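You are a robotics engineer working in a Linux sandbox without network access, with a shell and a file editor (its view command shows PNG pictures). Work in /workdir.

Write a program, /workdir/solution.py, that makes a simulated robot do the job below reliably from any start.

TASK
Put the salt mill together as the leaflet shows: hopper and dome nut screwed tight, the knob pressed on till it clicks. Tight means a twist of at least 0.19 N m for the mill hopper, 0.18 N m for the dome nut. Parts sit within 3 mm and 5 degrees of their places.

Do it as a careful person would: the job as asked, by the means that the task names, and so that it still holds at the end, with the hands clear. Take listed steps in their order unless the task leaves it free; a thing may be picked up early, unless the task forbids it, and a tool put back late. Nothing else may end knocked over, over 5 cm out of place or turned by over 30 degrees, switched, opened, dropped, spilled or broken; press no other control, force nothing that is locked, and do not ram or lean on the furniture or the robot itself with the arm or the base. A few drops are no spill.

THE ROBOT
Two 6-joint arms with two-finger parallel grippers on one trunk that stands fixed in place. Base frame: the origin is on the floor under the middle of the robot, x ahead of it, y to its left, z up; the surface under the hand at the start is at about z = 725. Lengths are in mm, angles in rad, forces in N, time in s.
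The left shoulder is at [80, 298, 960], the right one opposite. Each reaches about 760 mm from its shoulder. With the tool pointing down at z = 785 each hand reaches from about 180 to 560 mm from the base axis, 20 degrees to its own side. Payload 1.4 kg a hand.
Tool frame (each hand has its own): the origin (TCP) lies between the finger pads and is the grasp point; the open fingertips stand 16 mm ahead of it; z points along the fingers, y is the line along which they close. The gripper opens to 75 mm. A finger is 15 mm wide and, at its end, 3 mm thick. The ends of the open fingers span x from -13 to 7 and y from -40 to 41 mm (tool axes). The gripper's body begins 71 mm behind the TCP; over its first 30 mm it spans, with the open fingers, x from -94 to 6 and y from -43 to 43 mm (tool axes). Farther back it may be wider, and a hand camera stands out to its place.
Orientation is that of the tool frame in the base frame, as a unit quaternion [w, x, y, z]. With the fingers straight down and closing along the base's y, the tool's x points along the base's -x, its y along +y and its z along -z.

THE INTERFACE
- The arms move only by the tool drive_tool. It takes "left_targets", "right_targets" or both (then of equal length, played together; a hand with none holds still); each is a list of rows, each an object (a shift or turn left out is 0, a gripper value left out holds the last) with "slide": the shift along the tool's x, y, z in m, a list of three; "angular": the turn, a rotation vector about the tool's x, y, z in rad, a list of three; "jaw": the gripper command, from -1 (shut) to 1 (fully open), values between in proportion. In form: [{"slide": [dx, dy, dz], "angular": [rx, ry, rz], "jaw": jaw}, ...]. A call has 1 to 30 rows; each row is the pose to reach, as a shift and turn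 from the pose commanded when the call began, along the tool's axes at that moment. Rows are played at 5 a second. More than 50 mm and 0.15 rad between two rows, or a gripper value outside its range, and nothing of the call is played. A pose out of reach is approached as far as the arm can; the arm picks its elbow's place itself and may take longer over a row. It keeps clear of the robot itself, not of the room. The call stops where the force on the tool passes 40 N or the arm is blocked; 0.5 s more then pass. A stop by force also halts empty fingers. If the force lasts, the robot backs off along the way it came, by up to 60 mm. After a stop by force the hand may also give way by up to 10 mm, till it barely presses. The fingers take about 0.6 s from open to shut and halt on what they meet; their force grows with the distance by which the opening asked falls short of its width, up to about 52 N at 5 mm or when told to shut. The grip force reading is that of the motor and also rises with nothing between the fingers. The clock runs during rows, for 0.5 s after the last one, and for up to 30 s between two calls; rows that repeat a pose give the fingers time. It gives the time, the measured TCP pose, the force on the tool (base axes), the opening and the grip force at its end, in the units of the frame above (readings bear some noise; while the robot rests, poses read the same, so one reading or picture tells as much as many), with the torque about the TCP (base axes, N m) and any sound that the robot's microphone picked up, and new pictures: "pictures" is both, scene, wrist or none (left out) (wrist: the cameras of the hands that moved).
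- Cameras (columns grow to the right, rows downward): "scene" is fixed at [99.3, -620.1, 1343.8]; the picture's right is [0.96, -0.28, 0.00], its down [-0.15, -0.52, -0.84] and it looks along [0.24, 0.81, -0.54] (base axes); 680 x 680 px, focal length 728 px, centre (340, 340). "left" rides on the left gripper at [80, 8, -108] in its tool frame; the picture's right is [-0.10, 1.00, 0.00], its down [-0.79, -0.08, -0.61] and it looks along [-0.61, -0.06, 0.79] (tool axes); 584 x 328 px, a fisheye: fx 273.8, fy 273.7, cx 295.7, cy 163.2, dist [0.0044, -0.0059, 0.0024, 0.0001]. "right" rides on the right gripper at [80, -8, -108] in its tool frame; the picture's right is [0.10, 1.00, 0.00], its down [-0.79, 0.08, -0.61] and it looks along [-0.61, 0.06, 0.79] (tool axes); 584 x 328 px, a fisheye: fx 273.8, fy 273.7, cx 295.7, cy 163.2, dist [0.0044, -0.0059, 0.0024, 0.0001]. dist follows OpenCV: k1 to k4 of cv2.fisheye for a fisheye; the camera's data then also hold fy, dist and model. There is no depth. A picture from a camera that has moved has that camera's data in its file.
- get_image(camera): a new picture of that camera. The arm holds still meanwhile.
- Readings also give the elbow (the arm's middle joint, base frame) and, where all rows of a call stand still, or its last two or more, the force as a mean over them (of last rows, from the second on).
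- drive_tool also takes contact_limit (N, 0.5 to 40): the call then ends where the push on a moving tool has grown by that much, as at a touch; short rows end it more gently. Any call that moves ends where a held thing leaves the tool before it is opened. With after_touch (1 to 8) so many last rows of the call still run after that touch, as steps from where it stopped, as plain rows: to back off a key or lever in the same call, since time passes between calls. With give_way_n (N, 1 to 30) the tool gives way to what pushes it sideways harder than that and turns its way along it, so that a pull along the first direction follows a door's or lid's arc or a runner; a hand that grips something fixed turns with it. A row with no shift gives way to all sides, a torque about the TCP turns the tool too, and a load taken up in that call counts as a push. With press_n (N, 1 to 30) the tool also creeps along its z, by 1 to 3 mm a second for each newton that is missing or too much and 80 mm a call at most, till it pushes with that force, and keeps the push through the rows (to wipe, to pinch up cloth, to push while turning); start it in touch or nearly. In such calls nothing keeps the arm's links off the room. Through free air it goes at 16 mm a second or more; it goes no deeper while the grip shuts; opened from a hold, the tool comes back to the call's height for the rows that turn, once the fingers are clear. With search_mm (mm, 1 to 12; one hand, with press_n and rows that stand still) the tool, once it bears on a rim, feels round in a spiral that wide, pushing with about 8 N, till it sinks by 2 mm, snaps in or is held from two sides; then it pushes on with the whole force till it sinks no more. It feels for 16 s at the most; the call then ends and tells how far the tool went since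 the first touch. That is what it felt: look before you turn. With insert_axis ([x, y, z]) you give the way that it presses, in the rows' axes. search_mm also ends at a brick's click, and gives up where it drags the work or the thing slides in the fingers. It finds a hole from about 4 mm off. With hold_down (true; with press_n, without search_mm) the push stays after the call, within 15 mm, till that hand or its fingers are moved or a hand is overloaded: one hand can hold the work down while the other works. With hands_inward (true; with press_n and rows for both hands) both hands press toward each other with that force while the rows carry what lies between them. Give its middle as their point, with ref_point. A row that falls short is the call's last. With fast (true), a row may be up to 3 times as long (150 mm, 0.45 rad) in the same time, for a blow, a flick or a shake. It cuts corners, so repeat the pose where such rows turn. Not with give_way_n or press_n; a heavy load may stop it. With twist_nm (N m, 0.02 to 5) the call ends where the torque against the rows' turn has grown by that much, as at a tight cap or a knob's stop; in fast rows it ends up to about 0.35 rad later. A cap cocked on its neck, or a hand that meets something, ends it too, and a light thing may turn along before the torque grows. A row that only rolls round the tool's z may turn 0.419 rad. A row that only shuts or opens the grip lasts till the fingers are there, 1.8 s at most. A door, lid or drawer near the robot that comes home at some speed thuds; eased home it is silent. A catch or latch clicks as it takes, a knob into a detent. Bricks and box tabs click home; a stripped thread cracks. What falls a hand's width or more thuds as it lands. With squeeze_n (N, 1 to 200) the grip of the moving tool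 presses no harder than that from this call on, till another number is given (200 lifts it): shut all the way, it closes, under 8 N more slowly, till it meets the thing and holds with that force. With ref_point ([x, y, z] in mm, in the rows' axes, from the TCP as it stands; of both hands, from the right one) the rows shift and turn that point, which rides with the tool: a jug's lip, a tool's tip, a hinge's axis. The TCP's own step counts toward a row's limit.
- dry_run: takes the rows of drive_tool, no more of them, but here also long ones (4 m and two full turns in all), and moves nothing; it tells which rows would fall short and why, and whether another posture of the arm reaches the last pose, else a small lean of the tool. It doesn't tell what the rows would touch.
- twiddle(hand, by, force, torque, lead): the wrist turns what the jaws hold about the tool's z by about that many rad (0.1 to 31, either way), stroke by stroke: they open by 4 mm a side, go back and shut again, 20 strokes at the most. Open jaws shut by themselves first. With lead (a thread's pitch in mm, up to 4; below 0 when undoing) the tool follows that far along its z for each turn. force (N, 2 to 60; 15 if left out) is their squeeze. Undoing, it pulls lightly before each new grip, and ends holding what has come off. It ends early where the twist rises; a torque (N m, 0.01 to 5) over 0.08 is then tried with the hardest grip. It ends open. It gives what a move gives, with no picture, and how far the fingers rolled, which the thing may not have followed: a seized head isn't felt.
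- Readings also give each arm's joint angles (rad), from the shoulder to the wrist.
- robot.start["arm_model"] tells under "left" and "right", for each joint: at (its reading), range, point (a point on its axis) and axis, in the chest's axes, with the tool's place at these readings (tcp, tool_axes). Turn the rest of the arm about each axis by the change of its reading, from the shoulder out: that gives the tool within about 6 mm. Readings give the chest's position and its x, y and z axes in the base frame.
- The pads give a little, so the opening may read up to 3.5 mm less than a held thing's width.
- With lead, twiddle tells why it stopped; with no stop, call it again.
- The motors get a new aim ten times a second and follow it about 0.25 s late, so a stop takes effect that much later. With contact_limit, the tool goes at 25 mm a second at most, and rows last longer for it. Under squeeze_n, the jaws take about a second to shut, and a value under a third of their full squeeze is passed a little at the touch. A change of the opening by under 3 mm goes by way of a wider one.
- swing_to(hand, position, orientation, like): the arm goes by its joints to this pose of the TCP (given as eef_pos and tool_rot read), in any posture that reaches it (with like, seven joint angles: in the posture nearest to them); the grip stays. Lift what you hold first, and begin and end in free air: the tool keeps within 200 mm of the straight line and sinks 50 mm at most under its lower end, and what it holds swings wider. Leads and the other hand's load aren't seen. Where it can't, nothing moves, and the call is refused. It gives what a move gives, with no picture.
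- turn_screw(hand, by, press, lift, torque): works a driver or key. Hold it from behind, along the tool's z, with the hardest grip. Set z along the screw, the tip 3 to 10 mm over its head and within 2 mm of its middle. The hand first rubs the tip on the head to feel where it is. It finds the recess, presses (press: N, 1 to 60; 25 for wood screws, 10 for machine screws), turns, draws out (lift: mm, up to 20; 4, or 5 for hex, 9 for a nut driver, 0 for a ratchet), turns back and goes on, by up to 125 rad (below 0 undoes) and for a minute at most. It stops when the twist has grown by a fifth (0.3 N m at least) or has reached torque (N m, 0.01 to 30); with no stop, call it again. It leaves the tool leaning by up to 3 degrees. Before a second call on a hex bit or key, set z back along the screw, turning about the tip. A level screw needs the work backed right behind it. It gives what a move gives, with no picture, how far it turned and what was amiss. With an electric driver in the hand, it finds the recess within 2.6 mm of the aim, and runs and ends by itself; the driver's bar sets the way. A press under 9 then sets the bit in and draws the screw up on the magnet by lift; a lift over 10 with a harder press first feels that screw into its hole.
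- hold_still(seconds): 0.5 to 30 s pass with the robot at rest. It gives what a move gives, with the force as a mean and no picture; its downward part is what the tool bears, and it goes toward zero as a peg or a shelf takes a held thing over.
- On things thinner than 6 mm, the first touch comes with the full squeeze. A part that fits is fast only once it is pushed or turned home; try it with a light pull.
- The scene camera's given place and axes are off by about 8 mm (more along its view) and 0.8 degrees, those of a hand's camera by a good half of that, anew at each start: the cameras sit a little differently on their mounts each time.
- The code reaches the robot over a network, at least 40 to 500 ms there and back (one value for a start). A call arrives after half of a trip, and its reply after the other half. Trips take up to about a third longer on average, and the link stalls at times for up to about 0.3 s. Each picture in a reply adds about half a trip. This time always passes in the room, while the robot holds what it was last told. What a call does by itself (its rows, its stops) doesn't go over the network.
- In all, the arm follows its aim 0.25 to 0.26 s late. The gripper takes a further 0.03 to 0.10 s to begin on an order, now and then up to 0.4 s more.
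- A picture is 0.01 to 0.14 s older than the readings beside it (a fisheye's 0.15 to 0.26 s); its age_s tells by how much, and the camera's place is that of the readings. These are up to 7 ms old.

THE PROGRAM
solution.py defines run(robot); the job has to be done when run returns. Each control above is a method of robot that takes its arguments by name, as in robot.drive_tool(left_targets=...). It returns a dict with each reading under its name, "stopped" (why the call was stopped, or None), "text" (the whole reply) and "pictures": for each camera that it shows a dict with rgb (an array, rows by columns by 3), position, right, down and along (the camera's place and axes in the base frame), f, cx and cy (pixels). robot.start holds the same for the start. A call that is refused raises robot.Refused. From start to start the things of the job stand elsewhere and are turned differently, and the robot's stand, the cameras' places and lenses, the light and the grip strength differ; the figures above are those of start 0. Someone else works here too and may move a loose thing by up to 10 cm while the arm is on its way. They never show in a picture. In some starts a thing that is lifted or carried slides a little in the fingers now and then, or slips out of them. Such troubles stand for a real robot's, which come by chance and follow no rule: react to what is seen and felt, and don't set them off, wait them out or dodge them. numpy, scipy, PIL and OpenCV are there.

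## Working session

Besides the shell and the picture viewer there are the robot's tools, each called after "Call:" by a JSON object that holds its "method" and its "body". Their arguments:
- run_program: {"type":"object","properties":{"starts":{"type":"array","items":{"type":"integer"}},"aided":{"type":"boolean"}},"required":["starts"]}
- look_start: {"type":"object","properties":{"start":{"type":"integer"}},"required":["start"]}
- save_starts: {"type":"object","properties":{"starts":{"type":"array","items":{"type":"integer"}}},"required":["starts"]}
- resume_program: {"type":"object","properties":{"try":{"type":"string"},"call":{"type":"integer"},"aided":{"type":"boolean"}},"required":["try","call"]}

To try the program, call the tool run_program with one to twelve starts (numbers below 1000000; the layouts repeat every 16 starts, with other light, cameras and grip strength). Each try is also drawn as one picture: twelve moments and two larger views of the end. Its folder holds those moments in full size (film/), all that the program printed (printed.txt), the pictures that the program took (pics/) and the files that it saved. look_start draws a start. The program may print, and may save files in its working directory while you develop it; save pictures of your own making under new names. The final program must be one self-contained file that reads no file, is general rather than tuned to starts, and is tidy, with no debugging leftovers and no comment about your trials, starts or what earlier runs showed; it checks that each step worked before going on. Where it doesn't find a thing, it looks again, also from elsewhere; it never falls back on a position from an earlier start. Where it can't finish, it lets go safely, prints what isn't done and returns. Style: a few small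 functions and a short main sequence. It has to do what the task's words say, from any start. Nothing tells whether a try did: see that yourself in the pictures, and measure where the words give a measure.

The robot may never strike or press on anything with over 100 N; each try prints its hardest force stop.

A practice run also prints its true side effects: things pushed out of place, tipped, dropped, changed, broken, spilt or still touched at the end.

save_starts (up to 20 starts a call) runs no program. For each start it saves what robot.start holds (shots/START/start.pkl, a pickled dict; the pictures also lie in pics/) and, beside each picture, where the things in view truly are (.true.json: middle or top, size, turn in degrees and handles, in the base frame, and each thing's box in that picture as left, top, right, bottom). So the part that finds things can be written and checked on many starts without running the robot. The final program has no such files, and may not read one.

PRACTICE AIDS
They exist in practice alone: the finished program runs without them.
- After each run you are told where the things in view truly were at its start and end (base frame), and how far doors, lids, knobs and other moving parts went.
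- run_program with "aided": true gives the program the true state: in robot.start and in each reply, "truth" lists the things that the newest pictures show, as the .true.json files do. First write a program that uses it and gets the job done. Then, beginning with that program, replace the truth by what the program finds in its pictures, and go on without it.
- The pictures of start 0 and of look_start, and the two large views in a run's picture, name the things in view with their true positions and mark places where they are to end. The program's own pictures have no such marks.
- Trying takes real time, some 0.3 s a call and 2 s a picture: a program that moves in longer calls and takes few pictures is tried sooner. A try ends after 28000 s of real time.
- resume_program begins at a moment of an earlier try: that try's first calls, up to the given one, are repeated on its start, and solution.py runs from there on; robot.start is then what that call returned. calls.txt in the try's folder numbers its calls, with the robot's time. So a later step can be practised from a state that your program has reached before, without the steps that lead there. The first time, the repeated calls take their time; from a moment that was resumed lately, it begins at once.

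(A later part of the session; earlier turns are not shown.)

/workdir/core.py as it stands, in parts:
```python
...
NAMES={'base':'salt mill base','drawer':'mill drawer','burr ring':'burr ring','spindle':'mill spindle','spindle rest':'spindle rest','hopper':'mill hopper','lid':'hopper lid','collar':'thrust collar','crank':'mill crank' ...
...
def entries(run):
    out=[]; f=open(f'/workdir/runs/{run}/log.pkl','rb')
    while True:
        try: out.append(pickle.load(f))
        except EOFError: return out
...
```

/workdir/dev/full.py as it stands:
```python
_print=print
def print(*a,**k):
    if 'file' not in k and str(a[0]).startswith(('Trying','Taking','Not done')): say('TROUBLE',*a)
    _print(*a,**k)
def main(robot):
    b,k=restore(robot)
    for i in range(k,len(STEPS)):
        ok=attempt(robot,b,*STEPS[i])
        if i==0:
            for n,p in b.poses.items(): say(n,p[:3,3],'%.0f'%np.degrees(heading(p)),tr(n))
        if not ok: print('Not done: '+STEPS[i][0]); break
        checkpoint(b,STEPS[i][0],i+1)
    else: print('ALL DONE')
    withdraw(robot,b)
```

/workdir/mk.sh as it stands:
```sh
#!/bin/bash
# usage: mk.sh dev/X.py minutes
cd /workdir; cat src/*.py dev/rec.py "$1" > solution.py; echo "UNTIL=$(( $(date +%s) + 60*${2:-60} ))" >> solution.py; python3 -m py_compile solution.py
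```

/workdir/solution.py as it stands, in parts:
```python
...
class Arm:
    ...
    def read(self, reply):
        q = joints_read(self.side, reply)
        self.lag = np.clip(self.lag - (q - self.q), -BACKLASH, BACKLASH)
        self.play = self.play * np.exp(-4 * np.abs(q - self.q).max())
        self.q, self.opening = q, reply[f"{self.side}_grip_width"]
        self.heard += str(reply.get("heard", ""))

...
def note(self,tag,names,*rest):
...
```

```bash
cd /workdir && grep -H TROUBLE runs/02[1345]_*/trace.txt | sed 's/runs.//; s/.trace.txt//; s/TROUBLE Trying to//' | cut -c1-200
```

```text
021_start16:[118 265s]  draw the base within reach: the fingers missed the crank
021_start16:[192 393s]  draw the base within reach: the fingers missed the base
021_start16:[491 922s]  put the crank on: the crank is not where it was seen
021_start16:[806 1457s]  screw the dome nut tight: the dome nut does not get tight
021_start17:[53 144s]  put the drawer in: the knob is not where it was seen
021_start17:[143 308s]  put the drawer in: the drawer is out of reach
021_start17:[216 435s]  put the drawer in: the drawer is out of reach
021_start17:[288 566s]  put the drawer in: the drawer is out of reach
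021_start17:[288 566s] TROUBLE Not done: put the drawer in
021_start18:[54 163s]  put the drawer in: the hopper is not where it was seen
021_start18:[136 353s]  put the drawer in: the drawer does not enter its bay
021_start18:[179 456s]  put the drawer in: the fingers missed the drawer
021_start18:[215 551s]  put the drawer in: the fingers missed the drawer
021_start18:[215 551s] TROUBLE Not done: put the drawer in
021_start19:[99 237s]  push the drawer home: the drawer does not go home
021_start19:[653 905s]  put the spindle in: the spindle catches on its way down
021_start19:[1214 1831s]  screw the dome nut tight: the dome nut does not get tight
021_start20:[94 206s]  put the drawer in: the fingers missed the drawer
021_start20:[175 377s]  push the drawer home: the drawer does not go home
021_start20:[231 503s]  draw the base within reach: the knob is not where it was seen
021_start20:[884 1261s]  put the spindle in: the spindle catches on its way down
021_start20:[903 1303s]  put the spindle in: no free way
021_start20:[918 1336s]  put the spindle in: no free way
021_start20:[933 1372s]  put the spindle in: no free way
021_start20:[933 1372s] TROUBLE Not done: put the spindle in
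021_start21:[51 137s]  put the drawer in: the drawer is out of reach
021_start21:[79 195s]  put the drawer in: the drawer is out of reach
021_start21:[107 264s]  put the drawer in: the drawer is out of reach
021_start21:[135 332s]  put the drawer in: the drawer is out of reach
021_start21:[135 332s] TROUBLE Not done: put the drawer in
021_start22:[138 332s]  push the drawer home: the drawer does not go home
021_start22:[186 444s]  push the drawer home: the drawer does not go home
021_start22:[900 1630s]  put the dome nut on: the dome nut is not where it was seen
021_start22:[1161 2174s]  screw the dome nut tight: the dome nut does not get tight
021_start23:[643 1024s]  put the dome nut on: the fingers missed the dome nut
021_start23:[690 1112s]  put the dome nut on: the fingers missed the dome nut
021_start23:[734 1195s]  put the dome nut on: the fingers missed the dome nut
021_start23:[778 1281s]  put the dome nut on: the fingers missed the dome nut
021_start23:[778 1281s] TROUBLE Not done: put the dome nut on
021_start24:[383 573s]  put the spindle in: the spindle does not go down
021_start24:[1005 1547s]  screw the dome nut tight: the dome nut does not get tight
021_start24:[1172 1834s]  see that the drawer has stayed home: the drawer does not go home
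021_start25:[80 216s]  put the drawer in: the fingers missed the drawer
021_start25:[795 1626s]  screw the dome nut tight: the dome nut does not get tight
021_start26:[117 272s]  push the drawer home: the drawer does not go home
021_start26:[167 381s]  push the drawer home: the drawer does not go home
021_start26:[216 483s]  push the drawer home: the drawer does not go home
021_start26:[265 588s]  push the drawer home: the drawer does not go home
021_start26:[265 588s] TROUBLE Not done: push the drawer home
021_start27:[64 162s]  put the drawer in: stopped in row 9 (right hand): the held thing left the tool; the commanded pose is now the measured one
021_start27:[106 260s]  put the drawer in: the fingers missed the drawer
021_start27:[147 349s]  put the drawer in: the fingers missed the drawer
021_start27:[188 438s]  put the drawer in: the fingers missed the drawer
021_start27:[188 438s] TROUBLE Not done: put the drawer in
023_start28:[144 315s]  put the drawer in: the drawer does not enter its bay
023_start30:[136 338s]  put the drawer in: the drawer does not enter its bay
023_start31:[145 338s]  put the drawer in: the drawer does not enter its bay
023_start31:[249 565s]  put the drawer in: the drawer does not enter its bay
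023_start31:[357 790s]  put the drawer in: the drawer does not enter its bay
023_start31:[456 997s]  put the drawer in: the drawer does not enter its bay
023_start31:[456 997s] TROUBLE Not done: put the drawer in
023_start32:[134 308s]  put the drawer in: the drawer does not enter its bay
023_start32:[236 544s]  put the drawer in: the drawer does not enter its bay
023_start32:[342 771s]  put the drawer in: the drawer does not enter its bay
023_start32:[386 886s]  put the drawer in: stopped in row 9 (left hand): the held thing left the tool; the commanded pose is now the measured one
023_start32:[386 886s] TROUBLE Not done: put the drawer in
023_start34:[126 294s]  put the drawer in: the drawer does not enter its bay
023_start34:[235 526s]  put the drawer in: the drawer does not enter its bay
023_start37:[54 158s]  put the drawer in: the drawer is not where it was seen
023_start39:[136 306s]  put the drawer in: the drawer does not enter its bay
023_start39:[238 531s]  put the drawer in: the drawer does not enter its bay
023_start39:[341 742s]  put the drawer in: the drawer does not enter its bay
023_start39:[436 938s]  put the drawer in: the drawer does not enter its bay
023_start39:[436 938s] TROUBLE Not done: put the drawer in
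023_start43:[54 159s]  put the drawer in: the knob is not where it was seen
024_start45:[128 300s]  draw the base within reach: stopped in row 3 (left hand): the force on the tool passed its limit at 40 N (the readings are from after the stop); the commanded pose is now the m
024_start45:[213 468s]  put the burr ring in: no free way
024_start45:[693 1507s]  see that the drawer has stayed home: no free way
024_start45:[724 1573s]  see that the drawer has stayed home: no free way
024_start45:[752 1640s]  see that the drawer has stayed home: no free way
024_start45:[780 1704s]  see that the drawer has stayed home: no free way
024_start45:[780 1704s] TROUBLE Not done: see that the drawer has stayed home
024_start46:[379 751s]  put the collar on: the collar is not where it was seen
024_start47:[586 1392s]  see that the drawer has stayed home: no free way
024_start47:[617 1459s]  see that the drawer has stayed home: no free way
024_start47:[645 1528s]  see that the drawer has stayed home: no free way
024_start47:[673 1595s]  see that the drawer has stayed home: no free way
024_start47:[673 1595s] TROUBLE Not done: see that the drawer has stayed home
024_start48:[649 1443s]  see that the drawer has stayed home: no free way
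024_start48:[680 1513s]  see that the drawer has stayed home: no free way
024_start48:[708 1580s]  see that the drawer has stayed home: no free way
024_start48:[736 1649s]  see that the drawer has stayed home: no free way
024_start48:[736 1649s] TROUBLE Not done: see that the drawer has stayed home
024_start50:[205 429s]  put the hopper on: the hopper is not where it was seen
024_start50:[902 1580s]  see that the drawer has stayed home: the drawer does not go home
024_start51:[97 247s]  push the drawer home: the drawer does not go home
024_start51:[152 380s]  push the drawer home: the drawer does not go home
024_start51:[207 517s]  push the drawer home: the drawer does not go home
024_start53:[54 154s]  put the drawer in: the drawer is not where it was seen
024_start53:[91 243s]  put the drawer in: stopped in row 10 (right hand): the held thing left the tool; the commanded pose is now the measured one
024_start53:[121 307s]  put the drawer in: the drawer was not found
024_start53:[149 388s]  put the drawer in: the drawer was not found
024_start53:[149 388s] TROUBLE Not done: put the drawer in
024_start54:[94 212s]  put the drawer in: stopped in row 1 (left hand): the held thing left the tool; the commanded pose is now the measured one
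024_start55:[718 1399s]  see that the drawer has stayed home: the drawer does not go home
025_start57:[68 172s]  put the drawer in: the drawer is not where it was seen
025_start59:[222 482s]  put the hopper on: stopped in row 6 (left hand): the held thing left the tool; the commanded pose is now the measured one
025_start59:[921 1837s]  screw the dome nut tight: the dome nut does not get tight
025_start59:[1068 2280s]  screw the dome nut tight: the dome nut does not get tight
025_start59:[1207 2709s]  screw the dome nut tight: the dome nut does not get tight
025_start59:[1346 3142s]  screw the dome nut tight: the dome nut does not get tight
025_start59:[1346 3142s] TROUBLE Not done: screw the dome nut tight
025_start61:[661 1321s]  press the knob on: the mill is not where it stood
025_start63:[308 713s]  put the lid on: the lid is not where it was seen
```

```bash
cd /workdir && time (./py plan_test.py "[0,5]" & ./py plan_test.py "[9,12]"; wait)
```

```text
9  ASIDE draw:r1 draw:l1 ASIDE lid:l0 ASIDE dome:l0 base:l0 burr:l1 spin:l0 hopp:l0 arc140 lid:l0 coll:r8 cran:l1 dome:l0 arc140 knob:r0 | 264 calls 696s cpu 30
0  ASIDE dome:l0 draw:l3 ASIDE cran:r1 ASIDE dome:l0 base:r0 burr:l0 spin:l0 hopp:l0 arc140 lid:r0 coll:l0 cran:l3 dome:l0 arc140 knob:r2 | 267 calls 701s cpu 30
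12  ASIDE hopp:r0 ASIDE knob:l0 draw:l1 base:l0 burr:l3 spin:l0 hopp:r0 arc140 lid:r0 coll:r0 cran:r2 dome:r3 arc140 knob:l1 | 256 calls 658s cpu 27
5  ASIDE draw:l1 draw:r1 ASIDE knob:r0 base:l0 burr:l1 spin:l0 hopp:l3 arc140 lid:r0 coll:r1 cran:r1 dome:l0 arc140 knob:r0 | 253 calls 656s cpu 29
real	1m0.094s
user	1m57.104s
sys	0m0.116s
```

```bash
cd /workdir && cat > t.py <<'EOF'
from core import *
for run,n,name in (('021_start27',64,'drawer'),('023_start32',386,'drawer'),('024_start53',91,'drawer'),('024_start54',94,'drawer'),('025_start59',222,'hopper')):
    print(run); last=None
    for e in entries(run):
        if e['kind']=='call' and n-6<=e['n']<=n+30:
            for t in e['reply'].get('truth') or []:
                if t['name']==NAMES[name]:
                    s=(t['centre'],t['yaw'],t['tilt'],t['foot_top_z'])
                    if s!=last: print('  ',e['n'],s); last=s
            if e['n']==n: print('  stop',e['reply']['left_eef_pos'],e['reply']['right_eef_pos'],e['reply'].get('heard'))
EOF
./py t.py; ls runs/024_start53
```

```text
021_start27
   58 ([352.0, 90.0, 746.0], -93.0, 0, [725.0, 767.0])
   60 ([352.0, 91.0, 746.0], -93.0, 0, [725.0, 767.0])
   62 ([349.0, 88.0, 763.0], -93.0, 1, [741.0, 786.0])
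   63 ([314.0, 9.0, 746.0], -86.0, 0, [725.0, 767.0])
  stop [296.9, 351.6, 1020.9] [309.3, -38.8, 815.8] None
023_start32
   380 ([283.0, 290.0, 746.0], -149.0, 0, [725.0, 767.0])
   382 ([283.0, 289.0, 746.0], -149.0, 0, [725.0, 767.0])
   384 ([285.0, 289.0, 772.0], -149.0, 1, [751.0, 794.0])
   385 ([283.0, 305.0, 746.0], -122.0, 0, [725.0, 767.0])
  stop [288.4, 294.6, 969.2] [316.4, -352.4, 1023.6] None
024_start53
   85 ([323.0, 97.0, 746.0], 75.0, 0, [725.0, 767.0])
   87 ([325.0, 99.0, 748.0], 75.0, 1, [727.0, 770.0])
   89 ([323.0, 97.0, 766.0], 75.0, 0, [744.0, 787.0])
   90 ([367.0, 249.0, 49.0], 45.0, 110, [-5.0, 104.0])
   91 ([371.0, 205.0, 32.0], -87.0, 90, [-7.0, 72.0])
  stop [303.6, 357.2, 1023.3] [239.6, 95.4, 912.4] None
024_start54
   88 ([473.0, 155.0, 746.0], 39.0, 0, [725.0, 767.0])
   90 ([472.0, 156.0, 746.0], 39.0, 0, [725.0, 767.0])
   92 ([473.0, 153.0, 750.0], 39.0, 4, [725.0, 775.0])
   93 ([471.0, 155.0, 746.0], 39.0, 0, [725.0, 767.0])
  stop [488.8, 129.0, 799.3] [320.3, -348.0, 1029.0] None
025_start59
   216 ([247.0, -127.0, 752.0], 99.0, 0, [725.0, 780.0])
   219 ([248.0, -127.0, 753.0], 99.0, 1, [725.0, 781.0])
   221 ([257.0, -123.0, 752.0], 99.0, 0, [725.0, 780.0])
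  stop [252.7, -123.8, 805.2] [304.9, -346.8, 1021.4] None
calls.txt
ck_51.key
ck_51.pkl
film
film.png
log.pkl
pics
printed.txt
solution.py
trace.txt
```

```bash
cd /workdir && cat > final.sh <<'EOF'
#!/bin/bash
# builds the final program: the sources without the development notes
cd /workdir; cat src/*.py | grep -v '^ *self\.note(' > solution.py; python3 -m py_compile solution.py && python3 lint.py solution.py; wc -l solution.py
EOF
chmod +x final.sh
cat > lint.py <<'EOF'
import ast,sys,collections,builtins
src=open(sys.argv[1]).read(); T=ast.parse(src)
loads=collections.Counter(n.id for n in ast.walk(T) if isinstance(n,ast.Name) and isinstance(n.ctx,ast.Load))
attrs=collections.Counter(n.attr for n in ast.walk(T) if isinstance(n,ast.Attribute) and isinstance(n.ctx,ast.Load))
stores={n.id for n in ast.walk(T) if isinstance(n,ast.Name) and isinstance(n.ctx,ast.Store)}|{n.name for n in ast.walk(T) if isinstance(n,(ast.FunctionDef,ast.ClassDef))}|{n.arg for n in ast.walk(T) if isinstance(n,ast.arg)}|{(a.asname or a.name) for n in ast.walk(T) if isinstance(n,(ast.Import,ast.ImportFrom)) for a in n.names}|{n.name for n in ast.walk(T) if isinstance(n,ast.ExceptHandler)}
print('undefined',[n for n in loads if n not in stores and not hasattr(builtins,n)])
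print('unused',[n for n in stores if n and not loads[n] and not attrs[n] and n not in('_','run','__init__')])
print('unused attrs',{n.attr for n in ast.walk(T) if isinstance(n,ast.Attribute) and isinstance(n.ctx,ast.Store) and not attrs[n.attr]})
for f in ast.walk(T):
    if isinstance(f,ast.FunctionDef):
        L={n.id for n in ast.walk(f) if isinstance(n,ast.Name) and isinstance(n.ctx,ast.Load)}
        S={n.id for n in ast.walk(f) if isinstance(n,ast.Name) and isinstance(n.ctx,ast.Store)}|{a.arg for a in f.args.args}
        U=S-L-{'_','self'}
        if U: print(f.name,'unused locals',U)
        if f.end_lineno-f.lineno>28: print(f.name,'long',f.end_lineno-f.lineno+1)
print('long lines',[i+1 for i,l in enumerate(src.split('\n')) if len(l)>140])
print('note' in src.replace('notes','').replace('Notes',''), 'open(' in src)
EOF
./final.sh; cp solution.py old/final_a.py; ./mk.sh dev/full.py 130
```

```text
undefined []
unused ['tilt']
unused attrs {'support'}
edges unused locals {'eye'}
insert_drawer long 31
screw long 30
long lines [514, 758, 1027, 1057, 1146, 1248, 1322, 1610]
False False
1828 solution.py
```

Call:
{"method": "run_program", "body": {"starts": [68,69,70,71,72,73,74,75,76,77,78,79], "aided": true}}

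```text
start 68: the program ran to its end; ended at 1606 s after 707 calls; force stops 0; side effects: none; picture: runs/026_start68/film.png
truly, at the start (base frame, mm): mill drawer middle [366.0, 278.0, 746.0], turned -38.0 degrees; burr ring middle [540.0, 279.0, 735.0], turned -92.0 degrees; mill spindle middle [523.0, 370.0, 791.0], turned -101.0 degrees; hopper lid middle [366.0, 82.0, 737.0], turned -85.0 degrees; thrust collar middle [366.0, 157.0, 729.0], turned -31.0 degrees; mill crank middle [444.0, -3.0, 735.0], turned -110.0 degrees; mill hopper middle [412.0, 396.0, 752.0], turned -6.0 degrees; dome nut middle [319.0, -75.0, 735.0], turned -70.0 degrees; crank knob middle [383.0, -38.0, 742.0], turned 114.0 degrees; ale bottle middle [415.0, 490.0, 828.0], turned -104.0 degrees; salt mill base middle [500.0, 155.0, 766.0], turned -90.0 degrees; handle end cap middle [330.0, 545.0, 734.0], turned -90.0 degrees; ale bottle middle [520.0, 490.0, 828.0], turned -95.0 degrees; spindle rest middle [523.0, 370.0, 733.0], turned -101.0 degrees; ale bottle middle [415.0, 590.0, 828.0], turned -82.0 degrees; ale bottle middle [520.0, 590.0, 828.0], turned -70.0 degrees
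truly, at the end (base frame, mm): mill drawer middle [439.0, 11.0, 758.0], turned -86.0 degrees; mill spindle middle [457.0, 12.0, 848.0], turned 141.0 degrees; hopper lid middle [458.0, 12.0, 858.0], turned -97.0 degrees; thrust collar middle [458.0, 12.0, 880.0], turned -149.0 degrees; mill crank middle [460.0, -23.0, 893.0], turned -86.0 degrees; mill hopper middle [458.0, 13.0, 825.0], turned -141.0 degrees; dome nut middle [458.0, 11.0, 906.0], turned 103.0 degrees; crank knob middle [463.0, -59.0, 906.0], turned 98.0 degrees; ale bottle middle [415.0, 490.0, 828.0], turned -104.0 degrees; ale bottle middle [520.0, 490.0, 828.0], turned -95.0 degrees; ale bottle middle [415.0, 590.0, 828.0], turned -82.0 degrees; handle end cap middle [330.0, 545.0, 734.0], turned -90.0 degrees; spindle rest middle [518.0, 369.0, 733.0], turned -101.0 degrees; ale bottle middle [520.0, 590.0, 828.0], turned -70.0 degrees; linen tray middle [598.0, -337.0, 762.0], turned -90.0 degrees
Trying to put the drawer in: the collar is not where it was seen
ALL DONE
[707 1606s] END real 2817 cpu 188

start 69: the program ran to its end; ended at 1286 s after 620 calls; force stops 0; side effects: none; picture: runs/026_start69/film.png
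truly, at the start (base frame, mm): mill drawer middle [346.0, 32.0, 746.0], turned 83.0 degrees; burr ring middle [527.0, 160.0, 735.0], turned -86.0 degrees; mill spindle middle [406.0, 151.0, 791.0], turned -91.0 degrees; hopper lid middle [492.0, -139.0, 737.0], turned -62.0 degrees; thrust collar middle [374.0, -249.0, 729.0], turned -37.0 degrees; mill crank middle [423.0, -163.0, 735.0], turned 90.0 degrees; mill hopper middle [317.0, 296.0, 752.0], turned 6.0 degrees; dome nut middle [335.0, -171.0, 735.0], turned 54.0 degrees; crank knob middle [385.0, -69.0, 742.0], turned -133.0 degrees; spindle rest middle [406.0, 151.0, 733.0], turned -91.0 degrees; ale bottle middle [415.0, 340.0, 828.0], turned -104.0 degrees; salt mill base middle [500.0, 5.0, 766.0], turned -90.0 degrees; ale bottle middle [520.0, 340.0, 828.0], turned -95.0 degrees; handle end cap middle [330.0, 395.0, 734.0], turned -90.0 degrees; ale bottle middle [415.0, 440.0, 828.0], turned -82.0 degrees; ale bottle middle [520.0, 440.0, 828.0], turned -70.0 degrees
truly, at the end (base frame, mm): mill drawer middle [442.0, 17.0, 758.0], turned -85.0 degrees; mill spindle middle [460.0, 20.0, 848.0], turned 83.0 degrees; hopper lid middle [460.0, 20.0, 858.0], turned -45.0 degrees; thrust collar middle [460.0, 20.0, 879.0], turned 74.0 degrees; mill crank middle [464.0, -14.0, 894.0], turned -83.0 degrees; mill hopper middle [460.0, 20.0, 825.0], turned -74.0 degrees; dome nut middle [460.0, 20.0, 906.0], turned -179.0 degrees; crank knob middle [468.0, -49.0, 907.0], turned -120.0 degrees; ale bottle middle [415.0, 340.0, 828.0], turned -104.0 degrees; ale bottle middle [415.0, 440.0, 828.0], turned -82.0 degrees; handle end cap middle [330.0, 395.0, 734.0], turned -90.0 degrees; ale bottle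 middle [520.0, 340.0, 828.0], turned -95.0 degrees; ale bottle middle [520.0, 440.0, 828.0], turned -70.0 degrees; spindle rest middle [403.0, 152.0, 733.0], turned -91.0 degrees; linen tray middle [598.0, -487.0, 762.0], turned -90.0 degrees; caddy base middle [465.0, 615.0, 736.0], turned -90.0 degrees
Trying to put the spindle in: the spindle has gone down beside its place
ALL DONE
[620 1286s] END real 2475 cpu 168

start 70: the program ran to its end; ended at 1444 s after 666 calls; force stops 0; side effects: none; picture: runs/026_start70/film.png
truly, at the start (base frame, mm): mill drawer middle [474.0, 154.0, 746.0], turned 38.0 degrees; burr ring middle [656.0, 101.0, 735.0], turned -76.0 degrees; mill spindle middle [618.0, 200.0, 791.0], turned -117.0 degrees; hopper lid middle [570.0, -121.0, 737.0], turned 149.0 degrees; thrust collar middle [422.0, -192.0, 729.0], turned -13.0 degrees; mill crank middle [467.0, 45.0, 735.0], turned -23.0 degrees; mill hopper middle [471.0, -74.0, 752.0], turned -52.0 degrees; dome nut middle [517.0, -204.0, 735.0], turned 142.0 degrees; crank knob middle [460.0, -248.0, 742.0], turned 12.0 degrees; ale bottle middle [515.0, 440.0, 828.0], turned -82.0 degrees; handle end cap middle [430.0, 395.0, 734.0], turned -90.0 degrees; ale bottle middle [515.0, 340.0, 828.0], turned -104.0 degrees; ale bottle middle [620.0, 440.0, 828.0], turned -70.0 degrees; ale bottle middle [620.0, 340.0, 828.0], turned -95.0 degrees; caddy base middle [565.0, 615.0, 736.0], turned -90.0 degrees
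truly, at the end (base frame, mm): mill drawer middle [449.0, 23.0, 758.0], turned -92.0 degrees; hopper lid middle [468.0, 22.0, 858.0], turned -180.0 degrees; thrust collar middle [468.0, 23.0, 879.0], turned -157.0 degrees; mill crank middle [467.0, -11.0, 894.0], turned -92.0 degrees; mill hopper middle [467.0, 22.0, 825.0], turned -34.0 degrees; dome nut middle [468.0, 23.0, 906.0], turned -83.0 degrees; crank knob middle [466.0, -47.0, 907.0], turned 91.0 degrees; ale bottle middle [515.0, 340.0, 828.0], turned -104.0 degrees; ale bottle middle [515.0, 440.0, 828.0], turned -82.0 degrees; handle end cap middle [430.0, 395.0, 734.0], turned -90.0 degrees; ale bottle middle [620.0, 340.0, 828.0], turned -95.0 degrees; ale bottle middle [620.0, 440.0, 828.0], turned -70.0 degrees
ALL DONE
[666 1444s] END real 2757 cpu 162

start 71: the program ran to its end; ended at 1530 s after 671 calls; force stops 0; side effects: none; picture: runs/026_start71/film.png
truly, at the start (base frame, mm): mill drawer middle [353.0, 148.0, 746.0], turned -104.0 degrees; burr ring middle [480.0, 157.0, 735.0], turned -116.0 degrees; mill spindle middle [471.0, 279.0, 791.0], turned -66.0 degrees; hopper lid middle [437.0, -97.0, 737.0], turned -34.0 degrees; thrust collar middle [308.0, -45.0, 729.0], turned -139.0 degrees; mill crank middle [371.0, 50.0, 735.0], turned 25.0 degrees; mill hopper middle [386.0, 291.0, 752.0], turned -179.0 degrees; dome nut middle [296.0, 231.0, 735.0], turned -178.0 degrees; crank knob middle [314.0, -159.0, 742.0], turned -62.0 degrees; ale bottle middle [415.0, 390.0, 828.0], turned -104.0 degrees; spindle rest middle [471.0, 279.0, 733.0], turned -66.0 degrees; handle end cap middle [330.0, 445.0, 734.0], turned -90.0 degrees; ale bottle middle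 [520.0, 390.0, 828.0], turned -95.0 degrees; ale bottle middle [415.0, 490.0, 828.0], turned -82.0 degrees; salt mill base middle [500.0, 55.0, 766.0], turned -90.0 degrees; ale bottle middle [520.0, 490.0, 828.0], turned -70.0 degrees
truly, at the end (base frame, mm): mill drawer middle [431.0, 16.0, 758.0], turned -87.0 degrees; mill spindle middle [449.0, 18.0, 848.0], turned 139.0 degrees; hopper lid middle [450.0, 17.0, 858.0], turned -15.0 degrees; thrust collar middle [450.0, 18.0, 879.0], turned 83.0 degrees; mill crank middle [452.0, -16.0, 894.0], turned -86.0 degrees; mill hopper middle [449.0, 18.0, 825.0], turned 165.0 degrees; dome nut middle [449.0, 18.0, 906.0], turned -48.0 degrees; crank knob middle [454.0, -52.0, 907.0], turned -62.0 degrees; ale bottle middle [415.0, 390.0, 828.0], turned -104.0 degrees; ale bottle middle [415.0, 490.0, 828.0], turned -82.0 degrees; handle end cap middle [330.0, 445.0, 734.0], turned -90.0 degrees; ale bottle middle [520.0, 390.0, 828.0], turned -95.0 degrees; ale bottle middle [520.0, 490.0, 828.0], turned -70.0 degrees; spindle rest middle [468.0, 280.0, 733.0], turned -66.0 degrees; linen tray middle [598.0, -437.0, 762.0], turned -90.0 degrees
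Trying to put the drawer in: the drawer is not where it was seen
Trying to put the hopper on: stopped in row 12 (left hand): the held thing left the tool; the commanded pose is now the measured one
ALL DONE
[671 1530s] END real 2693 cpu 190

start 72: the program ran to its end; ended at 1438 s after 583 calls; force stops 0; side effects: none; picture: runs/026_start72/film.png
truly, at the start (base frame, mm): mill drawer middle [341.0, 108.0, 746.0], turned -87.0 degrees; burr ring middle [510.0, 104.0, 735.0], turned -103.0 degrees; mill spindle middle [473.0, 211.0, 791.0], turned -92.0 degrees; hopper lid middle [294.0, -6.0, 737.0], turned -170.0 degrees; thrust collar middle [412.0, -202.0, 729.0], turned -2.0 degrees; mill crank middle [366.0, -131.0, 735.0], turned 26.0 degrees; mill hopper middle [333.0, 275.0, 752.0], turned -178.0 degrees; dome nut middle [541.0, -111.0, 735.0], turned 78.0 degrees; crank knob middle [362.0, 30.0, 742.0], turned 111.0 degrees; ale bottle middle [415.0, 340.0, 828.0], turned -104.0 degrees; ale bottle middle [415.0, 440.0, 828.0], turned -82.0 degrees; salt mill base middle [500.0, 5.0, 766.0], turned -90.0 degrees; ale bottle middle [520.0, 340.0, 828.0], turned -95.0 degrees; handle end cap middle [330.0, 395.0, 734.0], turned -90.0 degrees; spindle rest middle [473.0, 211.0, 733.0], turned -92.0 degrees; ale bottle middle [520.0, 440.0, 828.0], turned -70.0 degrees
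truly, at the end (base frame, mm): mill drawer middle [439.0, 19.0, 758.0], turned -87.0 degrees; hopper lid middle [458.0, 19.0, 858.0], turned -146.0 degrees; thrust collar middle [458.0, 19.0, 880.0], turned -174.0 degrees; mill crank middle [459.0, -15.0, 893.0], turned -87.0 degrees; mill hopper middle [457.0, 20.0, 825.0], turned 102.0 degrees; dome nut middle [458.0, 18.0, 906.0], turned -169.0 degrees; crank knob middle [461.0, -51.0, 906.0], turned 104.0 degrees; ale bottle middle [415.0, 340.0, 828.0], turned -104.0 degrees; ale bottle middle [415.0, 440.0, 828.0], turned -82.0 degrees; handle end cap middle [330.0, 395.0, 734.0], turned -90.0 degrees; ale bottle middle [520.0, 340.0, 828.0], turned -95.0 degrees; ale bottle middle [520.0, 440.0, 828.0], turned -70.0 degrees; spindle rest middle [471.0, 212.0, 733.0], turned -92.0 degrees; linen tray middle [598.0, -487.0, 762.0], turned -90.0 degrees; caddy base middle [465.0, 615.0, 736.0], turned -90.0 degrees; salt mill base middle [457.0, 20.0, 766.0], turned -87.0 degrees
ALL DONE
[583 1438s] END real 2755 cpu 168

start 73: the program ran to its end; ended at 1436 s after 785 calls; force stops 0; side effects: none; picture: runs/026_start73/film.png
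truly, at the start (base frame, mm): mill drawer middle [369.0, 106.0, 746.0], turned 82.0 degrees; burr ring middle [537.0, 215.0, 735.0], turned -85.0 degrees; mill spindle middle [515.0, 310.0, 791.0], turned -68.0 degrees; hopper lid middle [435.0, -4.0, 737.0], turned -106.0 degrees; thrust collar middle [539.0, -77.0, 729.0], turned 77.0 degrees; mill crank middle [441.0, -94.0, 735.0], turned 150.0 degrees; mill hopper middle [423.0, 242.0, 752.0], turned 90.0 degrees; dome nut middle [368.0, 25.0, 735.0], turned -76.0 degrees; crank knob middle [317.0, 15.0, 742.0], turned -73.0 degrees; ale bottle middle [415.0, 440.0, 828.0], turned -104.0 degrees; ale bottle middle [520.0, 440.0, 828.0], turned -95.0 degrees; spindle rest middle [515.0, 310.0, 733.0], turned -68.0 degrees; salt mill base middle [500.0, 105.0, 766.0], turned -90.0 degrees; handle end cap middle [330.0, 495.0, 734.0], turned -90.0 degrees; ale bottle middle [415.0, 540.0, 828.0], turned -82.0 degrees; ale bottle middle [520.0, 540.0, 828.0], turned -70.0 degrees
truly, at the end (base frame, mm): mill drawer middle [434.0, 22.0, 758.0], turned -86.0 degrees; hopper lid middle [453.0, 22.0, 858.0], turned -90.0 degrees; thrust collar middle [454.0, 23.0, 879.0], turned -155.0 degrees; mill crank middle [456.0, -11.0, 894.0], turned -85.0 degrees; mill hopper middle [453.0, 23.0, 825.0], turned 67.0 degrees; dome nut middle [453.0, 23.0, 906.0], turned -31.0 degrees; crank knob middle [459.0, -47.0, 907.0], turned -97.0 degrees; ale bottle middle [415.0, 440.0, 828.0], turned -104.0 degrees; ale bottle middle [415.0, 540.0, 828.0], turned -82.0 degrees; handle end cap middle [330.0, 495.0, 734.0], turned -90.0 degrees; ale bottle middle [520.0, 440.0, 828.0], turned -95.0 degrees; ale bottle middle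 [520.0, 540.0, 828.0], turned -70.0 degrees; spindle rest middle [512.0, 310.0, 733.0], turned -68.0 degrees; linen tray middle [598.0, -387.0, 762.0], turned -90.0 degrees
ALL DONE
[785 1436s] END real 2742 cpu 170

start 74: the program ran to its end; ended at 1445 s after 627 calls; force stops 0; side effects: none; picture: runs/026_start74/film.png
truly, at the start (base frame, mm): mill drawer middle [351.0, 113.0, 746.0], turned 73.0 degrees; burr ring middle [480.0, 230.0, 735.0], turned -69.0 degrees; mill spindle middle [525.0, 314.0, 791.0], turned -82.0 degrees; hopper lid middle [403.0, 0.0, 737.0], turned -88.0 degrees; thrust collar middle [508.0, -21.0, 729.0], turned -21.0 degrees; mill crank middle [427.0, -73.0, 735.0], turned 2.0 degrees; mill hopper middle [371.0, 343.0, 752.0], turned 115.0 degrees; dome nut middle [340.0, 16.0, 735.0], turned 13.0 degrees; crank knob middle [311.0, -112.0, 742.0], turned 147.0 degrees; ale bottle middle [415.0, 440.0, 828.0], turned -104.0 degrees; salt mill base middle [500.0, 105.0, 766.0], turned -90.0 degrees; spindle rest middle [525.0, 314.0, 733.0], turned -82.0 degrees; ale bottle middle [520.0, 440.0, 828.0], turned -95.0 degrees; handle end cap middle [330.0, 495.0, 734.0], turned -90.0 degrees; linen tray middle [598.0, -387.0, 762.0], turned -90.0 degrees; ale bottle middle [415.0, 540.0, 828.0], turned -82.0 degrees
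truly, at the end (base frame, mm): mill drawer middle [430.0, 21.0, 758.0], turned -89.0 degrees; hopper lid middle [449.0, 22.0, 858.0], turned -66.0 degrees; thrust collar middle [449.0, 22.0, 879.0], turned -139.0 degrees; mill crank middle [449.0, -13.0, 894.0], turned -91.0 degrees; mill hopper middle [449.0, 22.0, 825.0], turned 25.0 degrees; dome nut middle [449.0, 21.0, 906.0], turned 143.0 degrees; crank knob middle [448.0, -49.0, 907.0], turned 129.0 degrees; ale bottle middle [415.0, 440.0, 828.0], turned -104.0 degrees; ale bottle middle [415.0, 540.0, 828.0], turned -82.0 degrees; handle end cap middle [330.0, 495.0, 734.0], turned -90.0 degrees; ale bottle middle [520.0, 440.0, 828.0], turned -95.0 degrees; ale bottle middle [520.0, 540.0, 828.0], turned -70.0 degrees; spindle rest middle [519.0, 314.0, 733.0], turned -83.0 degrees; linen tray middle [598.0, -387.0, 762.0], turned -90.0 degrees
ALL DONE
[627 1444s] END real 2604 cpu 167

start 75: the program ran to its end; ended at 1563 s after 733 calls; force stops 0; side effects: none; picture: runs/026_start75/film.png
truly, at the start (base frame, mm): mill drawer middle [352.0, 90.0, 746.0], turned -93.0 degrees; burr ring middle [482.0, 71.0, 735.0], turned -81.0 degrees; mill spindle middle [463.0, 146.0, 791.0], turned -75.0 degrees; hopper lid middle [445.0, -221.0, 737.0], turned 61.0 degrees; thrust collar middle [454.0, -302.0, 729.0], turned -123.0 degrees; mill crank middle [336.0, -195.0, 735.0], turned 86.0 degrees; mill hopper middle [247.0, -127.0, 752.0], turned 99.0 degrees; dome nut middle [280.0, -244.0, 735.0], turned -101.0 degrees; crank knob middle [310.0, -33.0, 742.0], turned 45.0 degrees; ale bottle middle [365.0, 290.0, 828.0], turned -104.0 degrees; salt mill base middle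 [450.0, -45.0, 766.0], turned -90.0 degrees; spindle rest middle [463.0, 146.0, 733.0], turned -75.0 degrees; ale bottle middle [470.0, 290.0, 828.0], turned -95.0 degrees; handle end cap middle [280.0, 345.0, 734.0], turned -90.0 degrees; ale bottle middle [365.0, 390.0, 828.0], turned -82.0 degrees; serving bowl middle [685.0, -215.0, 1105.0], turned 90.0 degrees
truly, at the end (base frame, mm): mill drawer middle [388.0, 20.0, 758.0], turned -91.0 degrees; hopper lid middle [407.0, 19.0, 858.0], turned 86.0 degrees; thrust collar middle [407.0, 19.0, 880.0], turned 117.0 degrees; mill crank middle [405.0, -16.0, 893.0], turned -93.0 degrees; mill hopper middle [406.0, 20.0, 825.0], turned 132.0 degrees; dome nut middle [406.0, 18.0, 906.0], turned 7.0 degrees; crank knob middle [403.0, -52.0, 906.0], turned 42.0 degrees; ale bottle middle [365.0, 390.0, 828.0], turned -82.0 degrees; ale bottle middle [365.0, 290.0, 828.0], turned -104.0 degrees; ale bottle middle [470.0, 390.0, 828.0], turned -70.0 degrees; ale bottle middle [470.0, 290.0, 828.0], turned -95.0 degrees; handle end cap middle [280.0, 345.0, 734.0], turned -90.0 degrees; caddy base middle [415.0, 565.0, 736.0], turned -90.0 degrees; spindle rest middle [462.0, 146.0, 733.0], turned -75.0 degrees; linen tray middle [548.0, -537.0, 762.0], turned -90.0 degrees; serving bowl middle [685.0, -215.0, 1105.0], turned 90.0 degrees
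Trying to put the spindle in: the spindle has gone down beside its place
Trying to put the dome nut on: the dome nut is not where it was seen
Trying to put the dome nut on: there is no free way
ALL DONE
[733 1563s] END real 2860 cpu 201

start 76: the program ran to its end; ended at 1374 s after 645 calls; force stops 0; side effects: none; picture: runs/026_start76/film.png
truly, at the start (base frame, mm): mill drawer middle [425.0, 193.0, 746.0], turned -53.0 degrees; burr ring middle [613.0, 127.0, 735.0], turned -86.0 degrees; mill spindle middle [540.0, 202.0, 791.0], turned -99.0 degrees; hopper lid middle [397.0, -228.0, 737.0], turned 147.0 degrees; thrust collar middle [400.0, -145.0, 729.0], turned 134.0 degrees; mill crank middle [479.0, -212.0, 735.0], turned -79.0 degrees; mill hopper middle [372.0, -60.0, 752.0], turned -168.0 degrees; dome nut middle [609.0, -132.0, 735.0], turned -124.0 degrees; crank knob middle [389.0, 59.0, 742.0], turned -30.0 degrees; ale bottle middle [465.0, 340.0, 828.0], turned -104.0 degrees; spindle rest middle [540.0, 202.0, 733.0], turned -99.0 degrees; salt mill base middle [550.0, 5.0, 766.0], turned -90.0 degrees; handle end cap middle [380.0, 395.0, 734.0], turned -90.0 degrees; ale bottle middle [570.0, 340.0, 828.0], turned -95.0 degrees; ale bottle middle [465.0, 440.0, 828.0], turned -82.0 degrees; ale bottle middle [570.0, 440.0, 828.0], turned -70.0 degrees
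truly, at the end (base frame, mm): mill drawer middle [444.0, 22.0, 758.0], turned -86.0 degrees; hopper lid middle [463.0, 24.0, 858.0], turned 173.0 degrees; thrust collar middle [463.0, 25.0, 880.0], turned -9.0 degrees; mill crank middle [465.0, -10.0, 894.0], turned -86.0 degrees; mill hopper middle [462.0, 24.0, 825.0], turned -131.0 degrees; dome nut middle [462.0, 24.0, 906.0], turned 58.0 degrees; crank knob middle [467.0, -46.0, 907.0], turned -8.0 degrees; ale bottle middle [465.0, 340.0, 828.0], turned -104.0 degrees; ale bottle middle [465.0, 440.0, 828.0], turned -82.0 degrees; handle end cap middle [380.0, 395.0, 734.0], turned -90.0 degrees; ale bottle middle [570.0, 340.0, 828.0], turned -95.0 degrees; ale bottle middle [570.0, 440.0, 828.0], turned -70.0 degrees; spindle rest middle [537.0, 203.0, 733.0], turned -99.0 degrees; caddy base middle [515.0, 615.0, 736.0], turned -90.0 degrees; linen tray middle [648.0, -487.0, 762.0], turned -90.0 degrees; salt mill base middle [462.0, 24.0, 766.0], turned -86.0 degrees
Trying to put the hopper on: stopped in row 8 (right hand): the held thing left the tool; the commanded pose is now the measured one
Trying to put the lid on: stopped in row 6 (right hand): the held thing left the tool; the commanded pose is now the measured one
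ALL DONE
[645 1374s] END real 2600 cpu 174

start 77: the program ran to its end; ended at 1427 s after 695 calls; force stops 0; side effects: none; picture: runs/026_start77/film.png
truly, at the start (base frame, mm): mill drawer middle [293.0, 133.0, 746.0], turned 92.0 degrees; burr ring middle [483.0, 190.0, 735.0], turned -102.0 degrees; mill spindle middle [398.0, 204.0, 791.0], turned -84.0 degrees; hopper lid middle [321.0, 46.0, 737.0], turned 102.0 degrees; thrust collar middle [255.0, -44.0, 729.0], turned -157.0 degrees; mill crank middle [461.0, -47.0, 735.0], turned -18.0 degrees; mill hopper middle [347.0, 299.0, 752.0], turned -125.0 degrees; dome nut middle [286.0, -149.0, 735.0], turned -94.0 degrees; crank knob middle [347.0, -70.0, 742.0], turned 143.0 degrees; ale bottle middle [365.0, 390.0, 828.0], turned -104.0 degrees; spindle rest middle [398.0, 204.0, 733.0], turned -84.0 degrees; ale bottle middle [470.0, 390.0, 828.0], turned -95.0 degrees; salt mill base middle [450.0, 55.0, 766.0], turned -90.0 degrees; ale bottle middle [365.0, 490.0, 828.0], turned -82.0 degrees; handle end cap middle [280.0, 445.0, 734.0], turned -90.0 degrees; ale bottle middle [470.0, 490.0, 828.0], turned -70.0 degrees
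truly, at the end (base frame, mm): mill drawer middle [389.0, 33.0, 758.0], turned -93.0 degrees; mill spindle middle [408.0, 32.0, 848.0], turned -168.0 degrees; hopper lid middle [408.0, 31.0, 858.0], turned 88.0 degrees; thrust collar middle [408.0, 32.0, 879.0], turned 171.0 degrees; mill crank middle [406.0, -2.0, 894.0], turned -94.0 degrees; mill hopper middle [408.0, 31.0, 825.0], turned 134.0 degrees; dome nut middle [408.0, 32.0, 906.0], turned 140.0 degrees; crank knob middle [403.0, -38.0, 907.0], turned 142.0 degrees; ale bottle middle [365.0, 390.0, 828.0], turned -104.0 degrees; ale bottle middle [365.0, 490.0, 828.0], turned -82.0 degrees; ale bottle middle [470.0, 390.0, 828.0], turned -95.0 degrees; ale bottle middle [470.0, 490.0, 828.0], turned -70.0 degrees; handle end cap middle [280.0, 445.0, 734.0], turned -90.0 degrees; spindle rest middle [395.0, 205.0, 733.0], turned -84.0 degrees; linen tray middle [548.0, -437.0, 762.0], turned -90.0 degrees; steel mixing bowl middle [700.0, 480.0, 1112.0], turned 90.0 degrees
Trying to put the lid on: the lid is not where it was seen
ALL DONE
[695 1427s] END real 2582 cpu 173

start 78: the program ran to its end; ended at 1395 s after 652 calls; force stops 0; side effects: none; picture: runs/026_start78/film.png
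truly, at the start (base frame, mm): mill drawer middle [420.0, 157.0, 746.0], turned -168.0 degrees; burr ring middle [581.0, 158.0, 735.0], turned -103.0 degrees; mill spindle middle [560.0, 256.0, 791.0], turned -105.0 degrees; hopper lid middle [461.0, -65.0, 737.0], turned 34.0 degrees; thrust collar middle [578.0, -80.0, 729.0], turned 135.0 degrees; mill crank middle [441.0, -164.0, 735.0], turned 1.0 degrees; mill hopper middle [432.0, 307.0, 752.0], turned 177.0 degrees; dome nut middle [385.0, -63.0, 735.0], turned 47.0 degrees; crank knob middle [432.0, 50.0, 742.0], turned 76.0 degrees; ale bottle middle [465.0, 390.0, 828.0], turned -104.0 degrees; handle end cap middle [380.0, 445.0, 734.0], turned -90.0 degrees; ale bottle middle [465.0, 490.0, 828.0], turned -82.0 degrees; ale bottle middle [570.0, 390.0, 828.0], turned -95.0 degrees; spindle rest middle [560.0, 256.0, 733.0], turned -105.0 degrees; salt mill base middle [550.0, 55.0, 766.0], turned -90.0 degrees; ale bottle middle [570.0, 490.0, 828.0], turned -70.0 degrees
truly, at the end (base frame, mm): mill drawer middle [442.0, 33.0, 758.0], turned -89.0 degrees; hopper lid middle [460.0, 34.0, 858.0], turned 42.0 degrees; thrust collar middle [460.0, 35.0, 879.0], turned 9.0 degrees; mill crank middle [459.0, 1.0, 894.0], turned -91.0 degrees; mill hopper middle [460.0, 34.0, 825.0], turned 78.0 degrees; dome nut middle [460.0, 35.0, 906.0], turned 127.0 degrees; crank knob middle [458.0, -35.0, 907.0], turned 50.0 degrees; ale bottle middle [465.0, 390.0, 828.0], turned -104.0 degrees; ale bottle middle [465.0, 490.0, 828.0], turned -82.0 degrees; handle end cap middle [380.0, 445.0, 734.0], turned -90.0 degrees; ale bottle middle [570.0, 390.0, 828.0], turned -95.0 degrees; ale bottle middle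 [570.0, 490.0, 828.0], turned -70.0 degrees; spindle rest middle [554.0, 257.0, 733.0], turned -105.0 degrees; salt mill base middle [460.0, 34.0, 766.0], turned -89.0 degrees; linen tray middle [648.0, -437.0, 762.0], turned -90.0 degrees
ALL DONE
[652 1395s] END real 2712 cpu 165

start 79: the program ran to its end; ended at 1275 s after 653 calls; force stops 0; side effects: none; picture: runs/026_start79/film.png
truly, at the start (base frame, mm): mill drawer middle [298.0, 129.0, 746.0], turned -89.0 degrees; burr ring middle [492.0, 116.0, 735.0], turned -122.0 degrees; mill spindle middle [400.0, 236.0, 791.0], turned -129.0 degrees; hopper lid middle [406.0, -145.0, 737.0], turned -28.0 degrees; thrust collar middle [289.0, -228.0, 729.0], turned 53.0 degrees; mill crank middle [318.0, -7.0, 735.0], turned 146.0 degrees; mill hopper middle [298.0, 216.0, 752.0], turned 103.0 degrees; dome nut middle [294.0, -164.0, 735.0], turned -45.0 degrees; crank knob middle [295.0, -99.0, 742.0], turned -41.0 degrees; salt mill base middle [450.0, 5.0, 766.0], turned -90.0 degrees; ale bottle middle [365.0, 340.0, 828.0], turned -104.0 degrees; spindle rest middle [400.0, 236.0, 733.0], turned -129.0 degrees; ale bottle middle [470.0, 340.0, 828.0], turned -95.0 degrees; ale bottle middle [365.0, 440.0, 828.0], turned -82.0 degrees; handle end cap middle [280.0, 395.0, 734.0], turned -90.0 degrees; ale bottle middle [470.0, 440.0, 828.0], turned -70.0 degrees
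truly, at the end (base frame, mm): mill drawer middle [385.0, 9.0, 758.0], turned -91.0 degrees; mill spindle middle [404.0, 9.0, 848.0], turned 137.0 degrees; hopper lid middle [404.0, 8.0, 858.0], turned -10.0 degrees; thrust collar middle [405.0, 9.0, 879.0], turned 6.0 degrees; mill crank middle [405.0, -26.0, 894.0], turned -89.0 degrees; mill hopper middle [404.0, 9.0, 825.0], turned 102.0 degrees; dome nut middle [404.0, 8.0, 906.0], turned 174.0 degrees; crank knob middle [406.0, -62.0, 907.0], turned -76.0 degrees; ale bottle middle [365.0, 340.0, 828.0], turned -104.0 degrees; ale bottle middle [365.0, 440.0, 828.0], turned -82.0 degrees; ale bottle middle [470.0, 340.0, 828.0], turned -95.0 degrees; ale bottle middle [470.0, 440.0, 828.0], turned -70.0 degrees; handle end cap middle [280.0, 395.0, 734.0], turned -90.0 degrees; spindle rest middle [397.0, 237.0, 733.0], turned -129.0 degrees; linen tray middle [548.0, -487.0, 762.0], turned -90.0 degrees; caddy base middle [415.0, 615.0, 736.0], turned -90.0 degrees
ALL DONE
[653 1275s] END real 2428 cpu 167
```

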